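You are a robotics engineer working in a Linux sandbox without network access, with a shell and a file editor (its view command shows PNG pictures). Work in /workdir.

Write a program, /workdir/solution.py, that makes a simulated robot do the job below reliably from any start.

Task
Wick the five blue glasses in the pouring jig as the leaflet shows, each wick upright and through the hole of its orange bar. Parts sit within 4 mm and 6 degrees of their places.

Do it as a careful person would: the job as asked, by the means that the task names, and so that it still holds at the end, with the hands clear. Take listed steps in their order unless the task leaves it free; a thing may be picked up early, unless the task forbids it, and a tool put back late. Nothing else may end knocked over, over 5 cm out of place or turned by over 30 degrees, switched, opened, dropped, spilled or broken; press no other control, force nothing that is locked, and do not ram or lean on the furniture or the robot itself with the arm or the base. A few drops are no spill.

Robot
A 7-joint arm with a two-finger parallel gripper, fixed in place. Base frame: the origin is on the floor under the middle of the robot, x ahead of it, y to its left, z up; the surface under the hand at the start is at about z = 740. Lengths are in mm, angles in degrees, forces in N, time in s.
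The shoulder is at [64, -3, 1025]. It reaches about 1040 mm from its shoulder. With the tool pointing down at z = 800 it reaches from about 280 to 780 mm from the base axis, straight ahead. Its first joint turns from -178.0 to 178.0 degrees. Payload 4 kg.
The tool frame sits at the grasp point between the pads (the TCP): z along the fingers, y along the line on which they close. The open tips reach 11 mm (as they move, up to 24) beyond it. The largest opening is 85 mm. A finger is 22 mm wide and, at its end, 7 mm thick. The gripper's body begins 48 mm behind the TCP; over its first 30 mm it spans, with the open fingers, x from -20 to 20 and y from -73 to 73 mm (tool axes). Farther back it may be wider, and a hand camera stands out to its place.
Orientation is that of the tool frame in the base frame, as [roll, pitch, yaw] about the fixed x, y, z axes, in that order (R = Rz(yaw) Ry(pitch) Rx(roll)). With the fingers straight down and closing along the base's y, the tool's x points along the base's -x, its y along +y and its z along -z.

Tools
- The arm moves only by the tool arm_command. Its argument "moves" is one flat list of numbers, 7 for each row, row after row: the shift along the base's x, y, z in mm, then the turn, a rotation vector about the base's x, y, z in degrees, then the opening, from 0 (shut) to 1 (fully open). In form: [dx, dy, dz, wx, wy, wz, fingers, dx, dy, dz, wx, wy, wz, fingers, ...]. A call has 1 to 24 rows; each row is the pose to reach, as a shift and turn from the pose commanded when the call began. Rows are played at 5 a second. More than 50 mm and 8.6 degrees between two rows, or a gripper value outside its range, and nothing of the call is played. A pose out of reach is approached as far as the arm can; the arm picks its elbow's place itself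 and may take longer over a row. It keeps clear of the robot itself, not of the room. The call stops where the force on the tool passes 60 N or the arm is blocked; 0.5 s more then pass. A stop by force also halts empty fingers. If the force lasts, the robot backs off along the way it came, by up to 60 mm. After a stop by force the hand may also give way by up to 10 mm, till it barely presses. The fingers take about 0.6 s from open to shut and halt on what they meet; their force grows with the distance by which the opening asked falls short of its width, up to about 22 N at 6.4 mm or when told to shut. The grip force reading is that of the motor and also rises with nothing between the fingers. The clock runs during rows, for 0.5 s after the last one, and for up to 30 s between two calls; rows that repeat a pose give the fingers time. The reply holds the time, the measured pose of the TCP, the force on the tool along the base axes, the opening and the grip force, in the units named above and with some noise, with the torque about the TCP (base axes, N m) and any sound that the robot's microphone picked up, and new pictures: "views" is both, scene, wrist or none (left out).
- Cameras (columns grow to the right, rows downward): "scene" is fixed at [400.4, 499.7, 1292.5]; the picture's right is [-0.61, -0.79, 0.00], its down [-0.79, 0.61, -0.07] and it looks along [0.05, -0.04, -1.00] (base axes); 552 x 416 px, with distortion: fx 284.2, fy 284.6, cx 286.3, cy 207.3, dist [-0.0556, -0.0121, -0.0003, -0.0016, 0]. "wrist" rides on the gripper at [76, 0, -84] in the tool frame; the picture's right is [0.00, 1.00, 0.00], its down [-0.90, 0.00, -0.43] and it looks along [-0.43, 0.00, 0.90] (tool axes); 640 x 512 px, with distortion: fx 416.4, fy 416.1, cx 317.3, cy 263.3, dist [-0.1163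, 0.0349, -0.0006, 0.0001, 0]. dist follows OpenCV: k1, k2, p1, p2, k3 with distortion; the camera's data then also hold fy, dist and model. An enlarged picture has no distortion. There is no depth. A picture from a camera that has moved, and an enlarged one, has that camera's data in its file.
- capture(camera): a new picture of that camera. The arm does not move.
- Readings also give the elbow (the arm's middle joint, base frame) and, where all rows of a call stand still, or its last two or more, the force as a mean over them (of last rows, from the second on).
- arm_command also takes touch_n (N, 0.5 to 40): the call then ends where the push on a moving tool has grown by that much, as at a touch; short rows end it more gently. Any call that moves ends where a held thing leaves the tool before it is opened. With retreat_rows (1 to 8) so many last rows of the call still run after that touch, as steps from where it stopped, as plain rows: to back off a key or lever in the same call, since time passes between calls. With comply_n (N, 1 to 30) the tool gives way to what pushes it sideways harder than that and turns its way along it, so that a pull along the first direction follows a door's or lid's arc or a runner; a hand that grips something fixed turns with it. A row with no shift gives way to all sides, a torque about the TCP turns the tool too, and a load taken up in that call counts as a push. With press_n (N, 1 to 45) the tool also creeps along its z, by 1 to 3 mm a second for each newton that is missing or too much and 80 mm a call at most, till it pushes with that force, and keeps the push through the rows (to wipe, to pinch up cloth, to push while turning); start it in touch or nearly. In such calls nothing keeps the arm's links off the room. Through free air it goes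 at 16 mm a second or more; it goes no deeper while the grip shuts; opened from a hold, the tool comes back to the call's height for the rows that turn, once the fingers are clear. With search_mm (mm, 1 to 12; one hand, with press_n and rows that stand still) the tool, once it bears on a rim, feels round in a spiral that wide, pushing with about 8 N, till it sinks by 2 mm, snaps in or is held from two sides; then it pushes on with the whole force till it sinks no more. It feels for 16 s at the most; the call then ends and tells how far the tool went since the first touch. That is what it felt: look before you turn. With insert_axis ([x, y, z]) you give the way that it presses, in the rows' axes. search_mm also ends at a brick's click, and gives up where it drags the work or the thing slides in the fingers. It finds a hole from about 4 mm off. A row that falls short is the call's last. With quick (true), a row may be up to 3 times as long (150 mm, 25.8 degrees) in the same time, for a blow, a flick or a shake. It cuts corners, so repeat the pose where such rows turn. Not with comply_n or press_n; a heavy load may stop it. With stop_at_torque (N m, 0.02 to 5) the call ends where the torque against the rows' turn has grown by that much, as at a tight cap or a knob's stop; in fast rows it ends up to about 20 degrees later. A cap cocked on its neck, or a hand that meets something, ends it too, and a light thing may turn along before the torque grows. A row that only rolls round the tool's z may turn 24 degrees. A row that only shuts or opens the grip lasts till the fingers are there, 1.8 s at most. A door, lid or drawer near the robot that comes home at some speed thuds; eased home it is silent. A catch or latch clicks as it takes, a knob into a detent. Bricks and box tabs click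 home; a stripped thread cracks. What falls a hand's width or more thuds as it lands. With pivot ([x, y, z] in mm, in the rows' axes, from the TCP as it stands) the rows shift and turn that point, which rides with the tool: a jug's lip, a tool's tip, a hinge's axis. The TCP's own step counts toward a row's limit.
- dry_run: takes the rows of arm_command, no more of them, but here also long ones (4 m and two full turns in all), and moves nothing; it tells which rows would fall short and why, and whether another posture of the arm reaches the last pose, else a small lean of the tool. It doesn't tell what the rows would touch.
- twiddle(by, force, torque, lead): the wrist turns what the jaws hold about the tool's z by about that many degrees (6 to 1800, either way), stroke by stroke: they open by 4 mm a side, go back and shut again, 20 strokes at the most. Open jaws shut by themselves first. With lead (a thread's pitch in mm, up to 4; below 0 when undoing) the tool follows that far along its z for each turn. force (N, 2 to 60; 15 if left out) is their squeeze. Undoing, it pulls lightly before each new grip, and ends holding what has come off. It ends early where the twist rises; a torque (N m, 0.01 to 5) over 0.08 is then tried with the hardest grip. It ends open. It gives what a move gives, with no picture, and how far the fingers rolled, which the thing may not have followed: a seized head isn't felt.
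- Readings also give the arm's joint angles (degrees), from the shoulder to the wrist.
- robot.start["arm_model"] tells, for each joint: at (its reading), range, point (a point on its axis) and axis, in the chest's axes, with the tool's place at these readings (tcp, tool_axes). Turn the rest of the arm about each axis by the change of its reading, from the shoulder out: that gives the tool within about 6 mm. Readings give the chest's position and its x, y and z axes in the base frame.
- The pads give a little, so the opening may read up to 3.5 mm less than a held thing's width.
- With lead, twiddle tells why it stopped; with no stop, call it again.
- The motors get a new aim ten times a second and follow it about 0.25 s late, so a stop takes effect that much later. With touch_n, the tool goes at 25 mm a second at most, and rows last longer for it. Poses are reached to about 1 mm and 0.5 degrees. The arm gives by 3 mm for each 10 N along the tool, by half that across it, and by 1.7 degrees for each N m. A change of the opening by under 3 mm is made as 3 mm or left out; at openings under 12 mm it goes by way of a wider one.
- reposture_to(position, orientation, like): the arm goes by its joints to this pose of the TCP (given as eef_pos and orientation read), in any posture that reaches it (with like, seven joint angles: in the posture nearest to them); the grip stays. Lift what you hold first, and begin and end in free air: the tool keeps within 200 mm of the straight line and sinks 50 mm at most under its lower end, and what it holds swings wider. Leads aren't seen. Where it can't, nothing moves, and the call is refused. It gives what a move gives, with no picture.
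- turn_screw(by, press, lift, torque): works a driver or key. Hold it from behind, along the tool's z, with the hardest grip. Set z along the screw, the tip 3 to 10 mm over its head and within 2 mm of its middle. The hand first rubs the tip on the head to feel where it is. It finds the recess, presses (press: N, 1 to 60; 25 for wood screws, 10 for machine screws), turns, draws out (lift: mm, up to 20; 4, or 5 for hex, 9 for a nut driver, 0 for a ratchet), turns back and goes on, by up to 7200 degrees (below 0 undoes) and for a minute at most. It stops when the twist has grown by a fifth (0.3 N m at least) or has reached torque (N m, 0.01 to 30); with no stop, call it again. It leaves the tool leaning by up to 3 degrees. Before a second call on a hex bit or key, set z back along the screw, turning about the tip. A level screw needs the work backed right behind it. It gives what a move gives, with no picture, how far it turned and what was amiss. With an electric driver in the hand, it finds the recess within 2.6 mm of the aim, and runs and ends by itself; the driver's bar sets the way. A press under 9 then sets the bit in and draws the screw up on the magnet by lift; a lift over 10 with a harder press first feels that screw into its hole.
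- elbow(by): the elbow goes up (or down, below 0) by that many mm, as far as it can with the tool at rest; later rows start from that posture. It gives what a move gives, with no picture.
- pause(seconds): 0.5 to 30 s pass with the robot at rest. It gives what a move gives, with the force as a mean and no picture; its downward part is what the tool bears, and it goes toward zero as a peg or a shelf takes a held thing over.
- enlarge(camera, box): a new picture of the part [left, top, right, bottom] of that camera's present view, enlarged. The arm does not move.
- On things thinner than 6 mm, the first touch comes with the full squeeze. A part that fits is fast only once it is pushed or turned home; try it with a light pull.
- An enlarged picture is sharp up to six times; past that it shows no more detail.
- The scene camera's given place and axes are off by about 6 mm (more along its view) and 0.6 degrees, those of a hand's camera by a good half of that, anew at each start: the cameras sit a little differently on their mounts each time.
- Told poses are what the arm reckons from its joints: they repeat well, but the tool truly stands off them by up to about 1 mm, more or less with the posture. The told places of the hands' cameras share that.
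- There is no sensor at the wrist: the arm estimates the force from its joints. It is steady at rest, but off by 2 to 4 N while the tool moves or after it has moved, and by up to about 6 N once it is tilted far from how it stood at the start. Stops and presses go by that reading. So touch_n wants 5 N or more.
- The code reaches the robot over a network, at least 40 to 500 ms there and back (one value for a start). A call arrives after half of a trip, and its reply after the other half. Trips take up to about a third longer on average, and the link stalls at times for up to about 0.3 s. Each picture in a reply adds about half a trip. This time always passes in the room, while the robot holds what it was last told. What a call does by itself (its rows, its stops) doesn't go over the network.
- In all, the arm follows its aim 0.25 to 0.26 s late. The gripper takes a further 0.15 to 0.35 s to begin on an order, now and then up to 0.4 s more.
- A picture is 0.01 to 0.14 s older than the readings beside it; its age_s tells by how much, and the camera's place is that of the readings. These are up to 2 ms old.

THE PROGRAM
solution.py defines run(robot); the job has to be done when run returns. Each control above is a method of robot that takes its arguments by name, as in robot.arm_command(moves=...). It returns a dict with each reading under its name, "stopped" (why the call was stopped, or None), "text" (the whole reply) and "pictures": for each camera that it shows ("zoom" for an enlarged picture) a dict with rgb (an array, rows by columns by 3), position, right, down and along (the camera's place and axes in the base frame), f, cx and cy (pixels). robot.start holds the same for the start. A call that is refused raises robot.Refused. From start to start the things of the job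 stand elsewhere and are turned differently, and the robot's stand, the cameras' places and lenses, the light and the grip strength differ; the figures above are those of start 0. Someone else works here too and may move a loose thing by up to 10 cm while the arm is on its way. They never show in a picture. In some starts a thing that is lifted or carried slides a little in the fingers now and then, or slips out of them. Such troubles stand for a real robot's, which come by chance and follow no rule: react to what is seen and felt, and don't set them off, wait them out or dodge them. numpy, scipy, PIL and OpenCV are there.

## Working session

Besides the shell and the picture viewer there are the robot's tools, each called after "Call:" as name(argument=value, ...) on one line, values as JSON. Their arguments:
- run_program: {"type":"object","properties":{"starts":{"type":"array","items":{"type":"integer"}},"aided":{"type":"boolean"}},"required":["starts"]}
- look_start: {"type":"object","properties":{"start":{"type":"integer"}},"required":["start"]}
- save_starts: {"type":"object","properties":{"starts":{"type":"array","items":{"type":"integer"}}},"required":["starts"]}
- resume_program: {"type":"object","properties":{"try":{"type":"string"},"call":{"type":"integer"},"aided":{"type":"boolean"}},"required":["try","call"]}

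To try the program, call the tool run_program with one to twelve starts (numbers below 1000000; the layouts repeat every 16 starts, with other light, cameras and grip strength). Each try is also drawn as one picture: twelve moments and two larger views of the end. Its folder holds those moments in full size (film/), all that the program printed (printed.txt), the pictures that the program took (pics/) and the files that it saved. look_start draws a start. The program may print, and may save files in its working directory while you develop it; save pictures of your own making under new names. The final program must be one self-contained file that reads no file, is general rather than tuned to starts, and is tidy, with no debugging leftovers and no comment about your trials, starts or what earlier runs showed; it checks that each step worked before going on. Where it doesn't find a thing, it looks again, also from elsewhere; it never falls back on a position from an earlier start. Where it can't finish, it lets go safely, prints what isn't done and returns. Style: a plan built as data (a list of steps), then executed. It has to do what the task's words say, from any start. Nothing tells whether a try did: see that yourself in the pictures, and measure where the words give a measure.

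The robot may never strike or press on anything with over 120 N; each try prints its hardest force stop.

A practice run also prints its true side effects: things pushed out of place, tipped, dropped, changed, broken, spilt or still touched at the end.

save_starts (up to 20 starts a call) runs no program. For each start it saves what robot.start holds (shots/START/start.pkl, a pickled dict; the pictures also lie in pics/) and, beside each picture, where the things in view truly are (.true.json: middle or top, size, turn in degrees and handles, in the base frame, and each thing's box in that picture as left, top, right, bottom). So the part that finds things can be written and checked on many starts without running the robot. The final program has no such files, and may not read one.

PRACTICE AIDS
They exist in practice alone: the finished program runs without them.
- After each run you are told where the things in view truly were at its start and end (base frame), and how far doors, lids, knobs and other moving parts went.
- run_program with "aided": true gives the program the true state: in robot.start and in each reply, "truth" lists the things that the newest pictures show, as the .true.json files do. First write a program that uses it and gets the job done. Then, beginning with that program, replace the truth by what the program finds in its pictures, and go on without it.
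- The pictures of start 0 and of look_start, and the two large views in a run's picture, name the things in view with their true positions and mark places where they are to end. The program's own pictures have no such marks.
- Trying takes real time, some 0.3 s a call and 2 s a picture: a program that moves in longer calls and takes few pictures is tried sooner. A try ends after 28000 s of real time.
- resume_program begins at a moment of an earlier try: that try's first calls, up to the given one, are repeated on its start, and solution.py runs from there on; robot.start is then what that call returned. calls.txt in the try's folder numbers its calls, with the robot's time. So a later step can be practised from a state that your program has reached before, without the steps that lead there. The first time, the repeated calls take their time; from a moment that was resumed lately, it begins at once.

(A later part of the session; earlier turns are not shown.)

Call:
run_program(starts=[19,22,26,29,30,31,32,33,35,37,39,40], aided=true)

```text
start 19: the program ran to its end; ended at 666 s after 345 calls; force stops 0; side effects: none; picture: runs/013_start19/film.png
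truly, at the start (base frame, mm): blue flower glass middle [532.0, 108.0, 770.0], turned -117.0 degrees; long wick middle [729.0, -20.0, 794.0], turned -45.0 degrees; centring bar middle [316.0, 492.0, 747.0], turned 18.0 degrees; blue flower glass middle [205.0, 485.0, 770.0], turned -133.0 degrees; long wick middle [759.0, 9.0, 794.0], turned -45.0 degrees; centring bar middle [654.0, 23.0, 747.0], turned 156.0 degrees; blue flower glass middle [395.0, 605.0, 770.0], turned -165.0 degrees; long wick middle [788.0, 39.0, 794.0], turned -45.0 degrees; centring bar middle [482.0, 248.0, 747.0], turned 9.0 degrees; blue flower glass middle [352.0, 287.0, 770.0], turned -25.0 degrees; long wick middle [818.0, 69.0, 794.0], turned -45.0 degrees; centring bar middle [835.0, 189.0, 747.0], turned 159.0 degrees; blue flower glass middle [412.0, 364.0, 770.0], turned 8.0 degrees; long wick middle [848.0, 99.0, 794.0], turned -45.0 degrees; centring bar middle [724.0, 101.0, 747.0], turned -80.0 degrees; wicking leaflet middle [671.0, 411.0, 883.0], turned -48.0 degrees
truly, at the end (base frame, mm): blue flower glass middle [703.0, 168.0, 776.0], turned -90.0 degrees; long wick middle [703.0, 167.0, 803.0], turned -120.0 degrees; centring bar middle [650.0, 220.0, 807.0], turned -45.0 degrees; blue flower glass middle [597.0, 273.0, 776.0], turned 45.0 degrees; long wick middle [650.0, 219.0, 803.0], turned -115.0 degrees; centring bar middle [597.0, 273.0, 807.0], turned 135.0 degrees; blue flower glass middle [491.0, 379.0, 776.0], turned 45.0 degrees; long wick middle [597.0, 273.0, 803.0], turned 33.0 degrees; centring bar middle [703.0, 167.0, 807.0], turned -45.0 degrees; blue flower glass middle [651.0, 220.0, 776.0], turned 45.0 degrees; long wick middle [544.0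, 327.0, 803.0], turned -68.0 degrees; centring bar middle [491.0, 378.0, 807.0], turned 135.0 degrees; blue flower glass middle [544.0, 325.0, 776.0], turned 135.0 degrees; long wick middle [491.0, 379.0, 803.0], turned 98.0 degrees; centring bar middle [544.0, 326.0, 807.0], turned -45.0 degrees; wicking leaflet middle [671.0, 411.0, 883.0], turned -48.0 degrees
Done.

start 22: the program ran to its end; ended at 713 s after 367 calls; force stops 0; side effects: none; picture: runs/013_start22/film.png
truly, at the start (base frame, mm): blue flower glass middle [323.0, 568.0, 770.0], turned -111.0 degrees; long wick middle [694.0, -56.0, 794.0], turned -45.0 degrees; centring bar middle [402.0, 314.0, 747.0], turned -137.0 degrees; blue flower glass middle [218.0, 448.0, 770.0], turned -128.0 degrees; long wick middle [723.0, -26.0, 794.0], turned -45.0 degrees; centring bar middle [508.0, 182.0, 747.0], turned -8.0 degrees; blue flower glass middle [290.0, 351.0, 770.0], turned 63.0 degrees; long wick middle [753.0, 4.0, 794.0], turned -45.0 degrees; centring bar middle [583.0, 74.0, 747.0], turned -95.0 degrees; blue flower glass middle [351.0, 459.0, 770.0], turned 121.0 degrees; long wick middle [783.0, 34.0, 794.0], turned -45.0 degrees; centring bar middle [360.0, 241.0, 747.0], turned 99.0 degrees; blue flower glass middle [437.0, 541.0, 770.0], turned -96.0 degrees; long wick middle [812.0, 63.0, 794.0], turned -45.0 degrees; centring bar middle [751.0, -104.0, 747.0], turned 157.0 degrees; sealed scent vial middle [78.0, 530.0, 771.0], turned -45.0 degrees
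truly, at the end (base frame, mm): blue flower glass middle [510.0, 290.0, 776.0], turned 45.0 degrees; long wick middle [669.0, 131.0, 803.0], turned 135.0 degrees; centring bar middle [616.0, 184.0, 807.0], turned 135.0 degrees; blue flower glass middle [615.0, 184.0, 776.0], turned 45.0 degrees; long wick middle [616.0, 183.0, 803.0], turned 135.0 degrees; centring bar middle [457.0, 343.0, 807.0], turned -45.0 degrees; blue flower glass middle [667.0, 131.0, 776.0], turned 45.0 degrees; long wick middle [562.0, 237.0, 803.0], turned 48.0 degrees; centring bar middle [563.0, 237.0, 807.0], turned -45.0 degrees; blue flower glass middle [562.0, 237.0, 776.0], turned -45.0 degrees; long wick middle [509.0, 290.0, 803.0], turned 45.0 degrees; centring bar middle [668.0, 131.0, 807.0], turned 135.0 degrees; blue flower glass middle [456.0, 344.0, 776.0], turned 45.0 degrees; long wick middle [456.0, 343.0, 803.0], turned 113.0 degrees; centring bar middle [509.0, 289.0, 807.0], turned -45.0 degrees; wicking leaflet middle [646.0, 346.0, 883.0], turned -42.0 degrees
Done.

start 26: the program ran to its end; ended at 827 s after 395 calls; force stops 0; side effects: none; picture: runs/013_start26/film.png
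truly, at the start (base frame, mm): blue flower glass middle [404.0, 605.0, 770.0], turned 104.0 degrees; long wick middle [658.0, 50.0, 794.0], turned -45.0 degrees; centring bar middle [488.0, 252.0, 747.0], turned -174.0 degrees; blue flower glass middle [243.0, 434.0, 770.0], turned -59.0 degrees; long wick middle [688.0, 80.0, 794.0], turned -45.0 degrees; centring bar middle [323.0, 332.0, 747.0], turned 45.0 degrees; blue flower glass middle [403.0, 353.0, 770.0], turned -176.0 degrees; long wick middle [718.0, 110.0, 794.0], turned -45.0 degrees; centring bar middle [619.0, 136.0, 747.0], turned -111.0 degrees; blue flower glass middle [282.0, 574.0, 770.0], turned 69.0 degrees; long wick middle [747.0, 140.0, 794.0], turned -45.0 degrees; centring bar middle [710.0, 200.0, 749.0], turned -127.0 degrees; blue flower glass middle [355.0, 509.0, 770.0], turned -10.0 degrees; long wick middle [777.0, 169.0, 794.0], turned -45.0 degrees; centring bar middle [631.0, 7.0, 747.0], turned 68.0 degrees; wicking leaflet middle [637.0, 453.0, 883.0], turned -45.0 degrees
truly, at the end (base frame, mm): blue flower glass middle [421.0, 449.0, 776.0], turned 45.0 degrees; long wick middle [632.0, 237.0, 803.0], turned -3.0 degrees; centring bar middle [473.0, 397.0, 807.0], turned -45.0 degrees; blue flower glass middle [633.0, 237.0, 776.0], turned 90.0 degrees; long wick middle [579.0, 291.0, 803.0], turned -137.0 degrees; centring bar middle [632.0, 236.0, 807.0], turned 135.0 degrees; blue flower glass middle [579.0, 291.0, 776.0], turned 45.0 degrees; long wick middle [526.0, 343.0, 803.0], turned -48.0 degrees; centring bar middle [580.0, 290.0, 807.0], turned -45.0 degrees; blue flower glass middle [474.0, 396.0, 776.0], turned -90.0 degrees; long wick middle [473.0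, 397.0, 803.0], turned 45.0 degrees; centring bar middle [421.0, 449.0, 807.0], turned -45.0 degrees; blue flower glass middle [526.0, 344.0, 776.0], turned 0.0 degrees; long wick middle [420.0, 450.0, 803.0], turned 113.0 degrees; centring bar middle [527.0, 343.0, 807.0], turned -45.0 degrees; wicking leaflet middle [637.0, 453.0, 883.0], turned -45.0 degrees
wick at seat 5: stopped in row 7: the held thing left the tool; the commanded pose is now the measured one
wick at seat 3: stopped in row 6: the held thing left the tool; the commanded pose is now the measured one
Done.

start 29: the program ran to its end; ended at 752 s after 364 calls; force stops 0; side effects: none; picture: runs/013_start29/film.png
truly, at the start (base frame, mm): blue flower glass middle [291.0, 452.0, 770.0], turned 23.0 degrees; long wick middle [729.0, 50.0, 794.0], turned -45.0 degrees; centring bar middle [421.0, 500.0, 747.0], turned 138.0 degrees; blue flower glass middle [472.0, 243.0, 770.0], turned 24.0 degrees; long wick middle [759.0, 80.0, 794.0], turned -45.0 degrees; centring bar middle [355.0, 379.0, 747.0], turned 146.0 degrees; blue flower glass middle [234.0, 534.0, 770.0], turned -99.0 degrees; long wick middle [788.0, 110.0, 794.0], turned -45.0 degrees; centring bar middle [639.0, 75.0, 747.0], turned -90.0 degrees; blue flower glass middle [416.0, 588.0, 770.0], turned 38.0 degrees; long wick middle [818.0, 139.0, 794.0], turned -45.0 degrees; centring bar middle [448.0, 334.0, 747.0], turned -51.0 degrees; blue flower glass middle [452.0, 706.0, 770.0], turned 10.0 degrees; long wick middle [848.0, 169.0, 794.0], turned -45.0 degrees; centring bar middle [631.0, 199.0, 747.0], turned -66.0 degrees; wicking leaflet middle [711.0, 433.0, 883.0], turned -42.0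 degrees
truly, at the end (base frame, mm): blue flower glass middle [651.0, 289.0, 776.0], turned 0.0 degrees; long wick middle [704.0, 237.0, 803.0], turned -27.0 degrees; centring bar middle [545.0, 395.0, 807.0], turned 135.0 degrees; blue flower glass middle [704.0, 237.0, 776.0], turned 180.0 degrees; long wick middle [650.0, 289.0, 803.0], turned 3.0 degrees; centring bar middle [704.0, 237.0, 807.0], turned 135.0 degrees; blue flower glass middle [598.0, 342.0, 776.0], turned 45.0 degrees; long wick middle [598.0, 343.0, 803.0], turned 18.0 degrees; centring bar middle [597.0, 343.0, 807.0], turned 135.0 degrees; blue flower glass middle [545.0, 396.0, 776.0], turned 45.0 degrees; long wick middle [545.0, 396.0, 803.0], turned -52.0 degrees; centring bar middle [650.0, 290.0, 807.0], turned 135.0 degrees; blue flower glass middle [492.0, 448.0, 776.0], turned 45.0 degrees; long wick middle [492.0, 449.0, 803.0], turned 99.0 degrees; centring bar middle [491.0, 449.0, 807.0], turned 136.0 degrees; wicking leaflet middle [711.0, 433.0, 883.0], turned -42.0 degrees
bar at seat 4: the bar is not where it was seen
Done.

start 30: the program ran to its end; ended at 728 s after 358 calls; force stops 0; side effects: none; picture: runs/013_start30/film.png
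truly, at the start (base frame, mm): blue flower glass middle [334.0, 569.0, 770.0], turned -3.0 degrees; long wick middle [694.0, 15.0, 794.0], turned -45.0 degrees; centring bar middle [463.0, 609.0, 747.0], turned -120.0 degrees; blue flower glass middle [267.0, 405.0, 770.0], turned 114.0 degrees; long wick middle [723.0, 45.0, 794.0], turned -45.0 degrees; centring bar middle [365.0, 491.0, 747.0], turned 143.0 degrees; blue flower glass middle [379.0, 270.0, 770.0], turned 152.0 degrees; long wick middle [753.0, 74.0, 794.0], turned -45.0 degrees; centring bar middle [473.0, 250.0, 747.0], turned -7.0 degrees; blue flower glass middle [195.0, 528.0, 770.0], turned -1.0 degrees; long wick middle [783.0, 104.0, 794.0], turned -45.0 degrees; centring bar middle [551.0, 178.0, 747.0], turned 122.0 degrees; blue flower glass middle [379.0, 384.0, 770.0], turned -54.0 degrees; long wick middle [812.0, 134.0, 794.0], turned -45.0 degrees; centring bar middle [576.0, 105.0, 747.0], turned 124.0 degrees; matchbox middle [21.0, 530.0, 758.0], turned -45.0 degrees
truly, at the end (base frame, mm): blue flower glass middle [509.0, 361.0, 776.0], turned 180.0 degrees; long wick middle [668.0, 202.0, 803.0], turned 180.0 degrees; centring bar middle [463.0, 609.0, 747.0], turned -120.0 degrees; blue flower glass middle [615.0, 254.0, 776.0], turned -90.0 degrees; long wick middle [614.0, 254.0, 803.0], turned 41.0 degrees; centring bar middle [614.0, 254.0, 807.0], turned 135.0 degrees; blue flower glass middle [669.0, 201.0, 776.0], turned 90.0 degrees; long wick middle [562.0, 307.0, 803.0], turned 48.0 degrees; centring bar middle [562.0, 307.0, 807.0], turned 135.0 degrees; blue flower glass middle [455.0, 415.0, 776.0], turned 0.0 degrees; long wick middle [509.0, 361.0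, 803.0], turned -117.0 degrees; centring bar middle [509.0, 361.0, 807.0], turned -45.0 degrees; blue flower glass middle [563.0, 307.0, 776.0], turned 0.0 degrees; long wick middle [456.0, 414.0, 803.0], turned -123.0 degrees; centring bar middle [667.0, 201.0, 807.0], turned 135.0 degrees; wicking leaflet middle [654.0, 402.0, 883.0], turned -45.0 degrees
bar at seat 1: no part for this step is within reach
bar at seat 1: no part for this step is within reach
bar at seat 1: no part for this step is within reach
bar at seat 1: no part for this step is within reach
bar at seat 1: no part for this step is within reach
Not done: bar at seat 1; take the hand away

start 31: the program ran to its end; ended at 665 s after 331 calls; force stops 0; side effects: none; picture: runs/013_start31/film.png
truly, at the start (base frame, mm): blue flower glass middle [259.0, 361.0, 770.0], turned 131.0 degrees; long wick middle [729.0, -21.0, 794.0], turned -45.0 degrees; centring bar middle [342.0, 475.0, 747.0], turned 149.0 degrees; blue flower glass middle [284.0, 547.0, 770.0], turned 16.0 degrees; long wick middle [759.0, 9.0, 794.0], turned -45.0 degrees; centring bar middle [430.0, 226.0, 747.0], turned -35.0 degrees; blue flower glass middle [557.0, 231.0, 770.0], turned -85.0 degrees; long wick middle [788.0, 39.0, 794.0], turned -45.0 degrees; centring bar middle [579.0, 139.0, 747.0], turned 126.0 degrees; blue flower glass middle [386.0, 387.0, 770.0], turned -48.0 degrees; long wick middle [818.0, 69.0, 794.0], turned -45.0 degrees; centring bar middle [673.0, 41.0, 747.0], turned 93.0 degrees; blue flower glass middle [425.0, 528.0, 770.0], turned -45.0 degrees; long wick middle [848.0, 98.0, 794.0], turned -45.0 degrees; centring bar middle [405.0, 291.0, 747.0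], turned 141.0 degrees; matchbox middle [57.0, 495.0, 758.0], turned -45.0 degrees
truly, at the end (base frame, mm): blue flower glass middle [704.0, 165.0, 776.0], turned 90.0 degrees; long wick middle [703.0, 166.0, 803.0], turned -12.0 degrees; centring bar middle [598.0, 273.0, 807.0], turned -45.0 degrees; blue flower glass middle [545.0, 325.0, 776.0], turned -46.0 degrees; long wick middle [651.0, 219.0, 803.0], turned 18.0 degrees; centring bar middle [704.0, 167.0, 807.0], turned 135.0 degrees; blue flower glass middle [598.0, 272.0, 776.0], turned -135.0 degrees; long wick middle [597.0, 273.0, 803.0], turned 33.0 degrees; centring bar middle [491.0, 378.0, 807.0], turned 135.0 degrees; blue flower glass middle [651.0, 219.0, 776.0], turned -90.0 degrees; long wick middle [545.0, 324.0, 803.0], turned 98.0 degrees; centring bar middle [544.0, 325.0, 807.0], turned -45.0 degrees; blue flower glass middle [491.0, 378.0, 776.0], turned -45.0 degrees; long wick middle [492.0, 377.0, 803.0], turned -104.0 degrees; centring bar middle [650.0, 219.0, 807.0], turned -45.0 degrees; wicking leaflet middle [669.0, 377.0, 883.0], turned -44.0 degrees
Done.

start 32: the program ran to its end; ended at 711 s after 331 calls; force stops 0; side effects: none; picture: runs/013_start32/film.png
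truly, at the start (base frame, mm): blue flower glass middle [264.0, 460.0, 770.0], turned -159.0 degrees; long wick middle [623.0, 86.0, 794.0], turned -45.0 degrees; centring bar middle [329.0, 612.0, 747.0], turned 145.0 degrees; blue flower glass middle [146.0, 546.0, 770.0], turned -148.0 degrees; long wick middle [653.0, 116.0, 794.0], turned -45.0 degrees; centring bar middle [284.0, 366.0, 747.0], turned 162.0 degrees; blue flower glass middle [224.0, 705.0, 770.0], turned -52.0 degrees; long wick middle [682.0, 145.0, 794.0], turned -45.0 degrees; centring bar middle [526.0, 166.0, 747.0], turned 113.0 degrees; blue flower glass middle [219.0, 592.0, 770.0], turned 70.0 degrees; long wick middle [712.0, 175.0, 794.0], turned -45.0 degrees; centring bar middle [461.0, 320.0, 747.0], turned 29.0 degrees; blue flower glass middle [369.0, 716.0, 770.0], turned 21.0 degrees; long wick middle [742.0, 205.0, 794.0], turned -45.0 degrees; centring bar middle [744.0, 89.0, 747.0], turned 85.0 degrees; wicking leaflet middle [597.0, 468.0, 883.0], turned -51.0 degrees
truly, at the end (base frame, mm): blue flower glass middle [598.0, 273.0, 776.0], turned 135.0 degrees; long wick middle [598.0, 273.0, 803.0], turned 15.0 degrees; centring bar middle [492.0, 379.0, 807.0], turned -44.0 degrees; blue flower glass middle [544.0, 326.0, 776.0], turned 0.0 degrees; long wick middle [543.0, 326.0, 803.0], turned -3.0 degrees; centring bar middle [543.0, 326.0, 807.0], turned -45.0 degrees; blue flower glass middle [438.0, 432.0, 776.0], turned 135.0 degrees; long wick middle [491.0, 379.0, 803.0], turned -138.0 degrees; centring bar middle [598.0, 274.0, 807.0], turned 135.0 degrees; blue flower glass middle [491.0, 379.0, 776.0], turned -90.0 degrees; long wick middle [439.0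, 432.0, 803.0], turned 15.0 degrees; centring bar middle [384.0, 485.0, 807.0], turned -45.0 degrees; blue flower glass middle [385.0, 486.0, 776.0], turned 135.0 degrees; long wick middle [385.0, 485.0, 803.0], turned -102.0 degrees; centring bar middle [438.0, 433.0, 807.0], turned -45.0 degrees; wicking leaflet middle [597.0, 468.0, 883.0], turned -51.0 degrees
Done.

start 33: the program ran to its end; ended at 763 s after 334 calls; force stops 0; side effects: none; picture: runs/013_start33/film.png
truly, at the start (base frame, mm): blue flower glass middle [284.0, 291.0, 770.0], turned -30.0 degrees; long wick middle [729.0, -91.0, 794.0], turned -45.0 degrees; centring bar middle [284.0, 397.0, 747.0], turned -133.0 degrees; blue flower glass middle [361.0, 351.0, 770.0], turned 37.0 degrees; long wick middle [759.0, -61.0, 794.0], turned -45.0 degrees; centring bar middle [468.0, 509.0, 747.0], turned -77.0 degrees; blue flower glass middle [466.0, 234.0, 770.0], turned 124.0 degrees; long wick middle [788.0, -32.0, 794.0], turned -45.0 degrees; centring bar middle [448.0, 133.0, 747.0], turned -56.0 degrees; blue flower glass middle [422.0, 401.0, 770.0], turned 49.0 degrees; long wick middle [818.0, -2.0, 794.0], turned -45.0 degrees; centring bar middle [583.0, 95.0, 747.0], turned 23.0 degrees; blue flower glass middle [332.0, 448.0, 770.0], turned -11.0 degrees; long wick middle [848.0, 28.0, 794.0], turned -45.0 degrees; centring bar middle [663.0, 30.0, 747.0], turned 46.0 degrees; wicking leaflet middle [707.0, 285.0, 883.0], turned -52.0 degrees
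truly, at the end (base frame, mm): blue flower glass middle [704.0, 96.0, 776.0], turned -135.0 degrees; long wick middle [703.0, 96.0, 803.0], turned 15.0 degrees; centring bar middle [598.0, 202.0, 807.0], turned 135.0 degrees; blue flower glass middle [650.0, 149.0, 776.0], turned 45.0 degrees; long wick middle [650.0, 149.0, 803.0], turned -131.0 degrees; centring bar middle [649.0, 148.0, 807.0], turned -45.0 degrees; blue flower glass middle [492.0, 308.0, 776.0], turned 0.0 degrees; long wick middle [599.0, 201.0, 803.0], turned -132.0 degrees; centring bar middle [702.0, 96.0, 807.0], turned 135.0 degrees; blue flower glass middle [597.0, 202.0, 776.0], turned 45.0 degrees; long wick middle [544.0, 255.0, 803.0], turned -135.0 degrees; centring bar middle [491.0, 307.0, 807.0], turned 135.0 degrees; blue flower glass middle [544.0, 254.0, 776.0], turned 0.0 degrees; long wick middle [491.0, 307.0, 803.0], turned 47.0 degrees; centring bar middle [544.0, 255.0, 807.0], turned 135.0 degrees; wicking leaflet middle [707.0, 285.0, 883.0], turned -52.0 degrees
Done.

start 35: the program ran to its end; ended at 818 s after 392 calls; force stops 0; side effects: none; picture: runs/013_start35/film.png
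truly, at the start (base frame, mm): blue flower glass middle [532.0, 108.0, 770.0], turned -117.0 degrees; long wick middle [729.0, -20.0, 794.0], turned -45.0 degrees; centring bar middle [316.0, 492.0, 747.0], turned 18.0 degrees; blue flower glass middle [205.0, 485.0, 770.0], turned -133.0 degrees; long wick middle [759.0, 9.0, 794.0], turned -45.0 degrees; centring bar middle [654.0, 23.0, 747.0], turned 156.0 degrees; blue flower glass middle [395.0, 605.0, 770.0], turned -165.0 degrees; centring bar middle [482.0, 248.0, 747.0], turned 9.0 degrees; blue flower glass middle [352.0, 287.0, 770.0], turned -25.0 degrees; long wick middle [818.0, 69.0, 794.0], turned -45.0 degrees; centring bar middle [835.0, 189.0, 747.0], turned 159.0 degrees; blue flower glass middle [412.0, 364.0, 770.0], turned 8.0 degrees; long wick middle [848.0, 99.0, 794.0], turned -45.0 degrees; centring bar middle [724.0, 101.0, 747.0], turned -80.0 degrees; wicking leaflet middle [671.0, 411.0, 883.0], turned -48.0 degrees
truly, at the end (base frame, mm): blue flower glass middle [650.0, 220.0, 776.0], turned -135.0 degrees; long wick middle [704.0, 167.0, 803.0], turned -135.0 degrees; centring bar middle [703.0, 168.0, 807.0], turned -45.0 degrees; blue flower glass middle [544.0, 326.0, 776.0], turned -135.0 degrees; long wick middle [649.0, 220.0, 803.0], turned -115.0 degrees; centring bar middle [597.0, 273.0, 807.0], turned -45.0 degrees; blue flower glass middle [491.0, 378.0, 776.0], turned 45.0 degrees; long wick middle [597.0, 273.0, 803.0], turned -117.0 degrees; centring bar middle [649.0, 220.0, 807.0], turned 135.0 degrees; blue flower glass middle [703.0, 167.0, 776.0], turned 46.0 degrees; long wick middle [544.0, 326.0, 803.0], turned 42.0 degrees; centring bar middle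 [490.0, 379.0, 807.0], turned -45.0 degrees; blue flower glass middle [596.0, 273.0, 776.0], turned 135.0 degrees; long wick middle [491.0, 378.0, 803.0], turned -97.0 degrees; centring bar middle [544.0, 326.0, 807.0], turned -45.0 degrees; wicking leaflet middle [671.0, 411.0, 883.0], turned -48.0 degrees
glass at seat 5: the fingers met something on the way to a glass
Done.

start 37: the program ran to its end; ended at 606 s after 331 calls; force stops 0; side effects: none; picture: runs/013_start37/film.png
truly, at the start (base frame, mm): blue flower glass middle [482.0, 98.0, 770.0], turned -131.0 degrees; centring bar middle [509.0, 26.0, 747.0], turned -78.0 degrees; blue flower glass middle [565.0, 248.0, 770.0], turned 5.0 degrees; centring bar middle [530.0, -57.0, 747.0], turned 148.0 degrees; blue flower glass middle [614.0, 165.0, 770.0], turned 36.0 degrees; centring bar middle [524.0, -173.0, 747.0], turned 156.0 degrees; blue flower glass middle [726.0, 110.0, 770.0], turned -84.0 degrees; centring bar middle [440.0, -200.0, 747.0], turned 126.0 degrees; blue flower glass middle [777.0, 200.0, 770.0], turned -54.0 degrees; centring bar middle [497.0, -340.0, 747.0], turned 133.0 degrees; sealed scent vial middle [480.0, 420.0, 771.0], turned -90.0 degrees; matchbox middle [390.0, 410.0, 758.0], turned -90.0 degrees; votive cup middle [525.0, 500.0, 757.0], turned -90.0 degrees; candle tin middle [430.0, 500.0, 760.0], turned -90.0 degrees; tin lid middle [335.0, 500.0, 746.0], turned -90.0 degrees; votive candle middle [600.0, 565.0, 765.0], turned -90.0 degrees
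truly, at the end (base frame, mm): blue flower glass middle [615.0, -280.0, 776.0], turned -180.0 degrees; long wick middle [615.0, -280.0, 803.0], turned 150.0 degrees; centring bar middle [616.0, -131.0, 807.0], turned 90.0 degrees; blue flower glass middle [615.0, -130.0, 776.0], turned 0.0 degrees; long wick middle [615.0, -205.0, 803.0], turned 0.0 degrees; centring bar middle [615.0, -54.0, 807.0], turned -90.0 degrees; blue flower glass middle [615.0, -204.0, 776.0], turned 45.0 degrees; long wick middle [615.0, -130.0, 803.0], turned -177.0 degrees; centring bar middle [615.0, 20.0, 807.0], turned 90.0 degrees; blue flower glass middle [615.0, -55.0, 776.0], turned -90.0 degrees; long wick middle [615.0, -55.0, 803.0], turned -177.0 degrees; centring bar middle [615.0, -281.0, 807.0], turned -90.0 degrees; blue flower glass middle [615.0, 20.0, 776.0], turned -135.0 degrees; long wick middle [615.0, 20.0, 803.0], turned -162.0 degrees; centring bar middle [614.0, -205.0, 807.0], turned -90.0 degrees; wicking leaflet middle [745.0, -157.0, 883.0], turned -90.0 degrees
Done.

start 39: the program ran to its end; ended at 842 s after 370 calls; force stops 0; side effects: none; picture: runs/013_start39/film.png
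truly, at the start (base frame, mm): blue flower glass middle [164.0, 540.0, 770.0], turned -105.0 degrees; long wick middle [658.0, 121.0, 794.0], turned -45.0 degrees; centring bar middle [372.0, 412.0, 747.0], turned -6.0 degrees; blue flower glass middle [286.0, 597.0, 770.0], turned -141.0 degrees; long wick middle [688.0, 151.0, 794.0], turned -45.0 degrees; centring bar middle [583.0, 201.0, 747.0], turned -161.0 degrees; blue flower glass middle [152.0, 661.0, 770.0], turned -137.0 degrees; long wick middle [718.0, 181.0, 794.0], turned -45.0 degrees; centring bar middle [306.0, 511.0, 747.0], turned -22.0 degrees; blue flower glass middle [323.0, 668.0, 770.0], turned 117.0 degrees; long wick middle [747.0, 210.0, 794.0], turned -45.0 degrees; centring bar middle [506.0, 299.0, 747.0], turned -26.0 degrees; blue flower glass middle [401.0, 769.0, 770.0], turned 168.0 degrees; long wick middle [777.0, 240.0, 794.0], turned -45.0 degrees; centring bar middle [709.0, 76.0, 747.0], turned 150.0 degrees; wicking leaflet middle [577.0, 539.0, 883.0], turned -45.0 degrees
truly, at the end (base frame, mm): blue flower glass middle [633.0, 308.0, 776.0], turned 135.0 degrees; long wick middle [632.0, 308.0, 803.0], turned -165.0 degrees; centring bar middle [580.0, 361.0, 807.0], turned -46.0 degrees; blue flower glass middle [527.0, 414.0, 776.0], turned 90.0 degrees; long wick middle [580.0, 361.0, 803.0], turned 180.0 degrees; centring bar middle [525.0, 413.0, 807.0], turned -45.0 degrees; blue flower glass middle [579.0, 362.0, 776.0], turned 180.0 degrees; long wick middle [526.0, 414.0, 803.0], turned -102.0 degrees; centring bar middle [633.0, 308.0, 807.0], turned -45.0 degrees; blue flower glass middle [473.0, 466.0, 776.0], turned 180.0 degrees; long wick middle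 [474.0, 467.0, 803.0], turned 34.0 degrees; centring bar middle [420.0, 520.0, 807.0], turned -45.0 degrees; blue flower glass middle [419.0, 520.0, 776.0], turned 136.0 degrees; long wick middle [420.0, 519.0, 803.0], turned -37.0 degrees; centring bar middle [473.0, 467.0, 807.0], turned 135.0 degrees; wicking leaflet middle [577.0, 539.0, 883.0], turned -45.0 degrees
Done.

start 40: the program ran to its end; ended at 676 s after 368 calls; force stops 0; side effects: none; picture: runs/013_start40/film.png
truly, at the start (base frame, mm): blue flower glass middle [310.0, 372.0, 770.0], turned 134.0 degrees; long wick middle [694.0, 86.0, 794.0], turned -45.0 degrees; centring bar middle [429.0, 299.0, 747.0], turned -116.0 degrees; blue flower glass middle [379.0, 660.0, 770.0], turned -51.0 degrees; long wick middle [723.0, 116.0, 794.0], turned -45.0 degrees; centring bar middle [394.0, 416.0, 747.0], turned -72.0 degrees; blue flower glass middle [220.0, 546.0, 770.0], turned 24.0 degrees; long wick middle [753.0, 145.0, 794.0], turned -45.0 degrees; centring bar middle [470.0, 366.0, 747.0], turned 12.0 degrees; blue flower glass middle [344.0, 514.0, 770.0], turned 169.0 degrees; long wick middle [783.0, 175.0, 794.0], turned -45.0 degrees; centring bar middle [545.0, 268.0, 747.0], turned 6.0 degrees; blue flower glass middle [292.0, 616.0, 770.0], turned 167.0 degrees; long wick middle [812.0, 205.0, 794.0], turned -45.0 degrees; matchbox middle [21.0, 601.0, 758.0], turned -45.0 degrees; sealed scent vial middle [78.0, 672.0, 771.0], turned -45.0 degrees
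truly, at the end (base frame, mm): blue flower glass middle [668.0, 272.0, 776.0], turned 90.0 degrees; long wick middle [668.0, 272.0, 803.0], turned 147.0 degrees; centring bar middle [667.0, 272.0, 807.0], turned -45.0 degrees; blue flower glass middle [456.0, 484.0, 776.0], turned 0.0 degrees; long wick middle [615.0, 325.0, 803.0], turned 15.0 degrees; centring bar middle [561.0, 379.0, 807.0], turned 134.0 degrees; blue flower glass middle [562.0, 379.0, 776.0], turned -45.0 degrees; long wick middle [562.0, 378.0, 803.0], turned -120.0 degrees; centring bar middle [509.0, 431.0, 807.0], turned 135.0 degrees; blue flower glass middle [615.0, 326.0, 776.0], turned 135.0 degrees; long wick middle [509.0, 431.0, 803.0], turned 33.0 degrees; centring bar middle [615.0, 326.0, 807.0], turned 135.0 degrees; blue flower glass middle [509.0, 431.0, 776.0], turned 90.0 degrees; long wick middle [455.0, 484.0, 803.0], turned -111.0 degrees; centring bar middle [454.0, 485.0, 807.0], turned 135.0 degrees; wicking leaflet middle [674.0, 443.0, 883.0], turned -45.0 degrees
Done.
```

```bash
cd /workdir && python rep.py 013 | grep -v -E "held (wick|bar) .* 0\.[4-7][0-9]? +err|real time|PRINT Done|PRINT.*left the tool" | cut -c1-150; for n in $(grep "STOP.*left the tool" runs/013_start26/notes.txt | cut -d' ' -f1 | tr -d '#'); do grep -E "^#($((n-1))|$n|$((n+12))) " runs/013_start26/notes.txt | cut -c1-100; done
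```

```text
== 013_start19
   #107 held glass [ 0.2 -0.5  0.4  0.   0.   5.8] 0.88  err [-0.4  0.8  0.6] tilt 0.1/0 dyaw 0.4
== 013_start22
   #31 t78 put bar [602.0 -21.4 739.2|-0.0 0.1 112.7] -3.75
   #211 held wick [-1.3 -0.6 -3.6 -0.9  3.1 -0. ] 0.97  err [ 1.8  0.4 -2.6] tilt 3.1/0 dyaw -0.0
   #215 held wick [ 0.1  0.3 -0.2  0.  -0.  -0.1] 0.97  err [-1.3  1.5 -2.9] tilt 0.1/3 dyaw 0.0
   #218 t434 put wick [508.9 291.0 750.2|0.1 0.1 120.0] -2.99
   #223 t440 inspect wick [-1.4 0.0 0.0|-0.0 -0.0 45.0] 0.93 [1.6 0.2 -0.0|-0.1 1.3 -0.0] 0.79
   #343 t666 put bar [470.0 144.9 739.4|0.1 -0.3 135.0] -3.64
== 013_start26
   #28 held glass [-0.1  0.1 -0.3  0.   0.   2.7] 0.92  err [ 0.2  0.5 -0.4] tilt 0.1/0 dyaw -0.7
   #49 held glass [ 0.1 -0.1  0.1 -0.   0.  -4.9] 0.93  err [-0.1  0.2 -0.6] tilt 0.1/0 dyaw 0.0
   #107 held glass [ 0.1  0.2  0.2 -0.7  0.   3.9] 0.92  err [-1.2  0.8 -0.5] tilt 0.9/1 dyaw -2.4
   #119 t253 inspect glass [0.3 0.9 0.0|-0.0 -0.0 50.2] 0.99 [0.0 0.0 7.0|0.0 0.0 0.0] 0.00
   #119 t253 ADJUST glass 0
   #139 t294 STOP stopped in row 7: the held thing left the tool; the commanded pose is now the measured one
   #197 t412 STOP stopped in row 6: the held thing left the tool; the commanded pose is now the measured one
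   #216 held wick [  0.    0.7 -31.3   0.    0.4   0. ] 0.95  err [0.7 1.5 2.4] tilt 0.3/0 dyaw 0.0
   #223 t468 put wick [525.6 344.3 755.2|0.3 0.2 29.8] 2.04
   #364 held bar [ 0.1  0.9  0.7  5.4 -0.7 -0.5] 0.98  err [-0.3  0.5 -1.6] tilt 5.6/7 dyaw -0.3
   #371 t776 put bar [560.9 124.4 738.9|0.2 0.0 -67.5] -4.09
== 013_start29
   #138 t288 inspect wick [-0.3 0.6 -0.0|0.0 0.0 45.0] 0.95 [0.0 0.0 0.0|0.0 0.0 0.0] 0.00
   #250 t514 sight bar [437.0 327.4 740.0|0.0 0.0 125.0] 0.00
   #250 t514 PRINT bar at seat 4: the bar is not where it was seen
   #295 held bar [ 0.4  1.4  0.4  6.6 -1.3 -0.8] 0.87  err [ 0.3  0.4 -0.9] tilt 6.6/0 dyaw -0.7
   #340 t699 put bar [591.1 167.0 738.7|0.4 -0.0 134.4] -4.27
== 013_start30
   #216 held wick [-0.4 -0.  -0.1  0.8 -3.  -0. ] 0.95  err [-3.5  3.3 -0.2] tilt 3.0/0 dyaw 0.0
   #301 t600 put bar [533.0 152.4 739.2|-0.1 0.0 67.4] -3.78
   #324 t646 PRINT bar at seat 1: no part for this step is within reach
   #333 t662 PRINT bar at seat 1: no part for this step is within reach
   #341 t682 PRINT bar at seat 1: no part for this step is within reach
   #349 t701 PRINT bar at seat 1: no part for this step is within reach
   #357 t720 PRINT bar at seat 1: no part for this step is within reach
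   #358 t728 PRINT Not done: bar at seat 1; take the hand away
== 013_start31
   #29 held glass [-4.6  1.6  0.7  1.   4.5 -0. ] 0.95  err [0.5 0.6 0.3] tilt 4.4/5 dyaw -0.1
   #110 held glass [-0.1 -0.   0.   0.  -0.   3. ] 0.9  err [ 0.7 -0.1  0.1] tilt 0.1/0 dyaw -0.1
   #216 held wick [-0.9 -0.6  0.   0.6 -3.1 -0. ] 0.93  err [-2.9  1.6  0. ] tilt 3.0/0 dyaw 0.0
   #312 t627 sight bar [579.5 139.1 740.0|-0.0 0.0 35.6] 0.79
== 013_start32
   #312 t670 sight bar [461.5 319.9 740.0|0.0 -0.0 119.0] 0.73
== 013_start33
   #179 t402 inspect wick [0.9 0.6 0.0|0.0 0.0 45.0] 0.95 [-1.8 0.5 -0.0|-0.0 -1.5 0.0] 0.79
   #289 t661 inspect bar [0.7 -0.2 -0.0|0.0 -0.0 0.2] 0.97 [0.3 2.0 -46.0|-0.1 -1.6 -90.0] 0.79
== 013_start35
   #32 t92 PRINT glass at seat 5: the fingers met something on the way to a glass
   #125 t275 inspect glass [-0.7 0.1 0.0|-0.0 -0.0 84.5] 0.99 [0.2 -0.2 7.0|-0.0 0.2 -0.0] 0.00
   #125 t275 ADJUST glass 1
   #256 held wick [-0.5 -0.4  0.1  0.8 -3.4 -0. ] 0.97  err [-2.9  2.7  0.4] tilt 3.6/0 dyaw -0.0
   #367 t763 put bar [632.5 53.4 739.5|-0.1 0.1 67.6] -3.50
== 013_start37
   #216 held wick [-0.6  0.6  0.7 -1.9 -3.5  0.1] 0.95  err [-0.   3.9  0.4] tilt 4.0/1 dyaw -0.0
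== 013_start39
   #345 t784 put bar [477.9 278.9 739.6|0.1 -0.3 -90.0] -3.37
== 013_start40
   #215 held wick [ 0.3 -0.1 -0.5  1.7 -3.  -0. ] 0.95  err [-3.   2.3 -1.4] tilt 3.3/0 dyaw -0.0
   #282 t516 put bar [363.6 392.6 739.1|0.0 -0.1 157.6] -3.88
   #343 t626 put bar [597.8 159.8 739.2|-0.1 0.1 -44.9] -3.78
#138 t292 grip wick [657.6 51.3 830.2|180.0 0.2 60.1] 2.50
#139 t294 STOP stopped in row 7: the held thing left the tool; the commanded pose is now the measure
#139 t294 PRINT wick at seat 5: stopped in row 7: the held thing left the tool; the commanded pose i
#151 t320 sight wick [657.8 51.1 744.0|0.0 -0.0 -0.0] 0.95
#196 t410 grip wick [717.1 110.3 829.8|-179.9 -0.1 44.7] 2.50
#197 t412 STOP stopped in row 6: the held thing left the tool; the commanded pose is now the measure
#197 t412 PRINT wick at seat 3: stopped in row 6: the held thing left the tool; the commanded pose i
```

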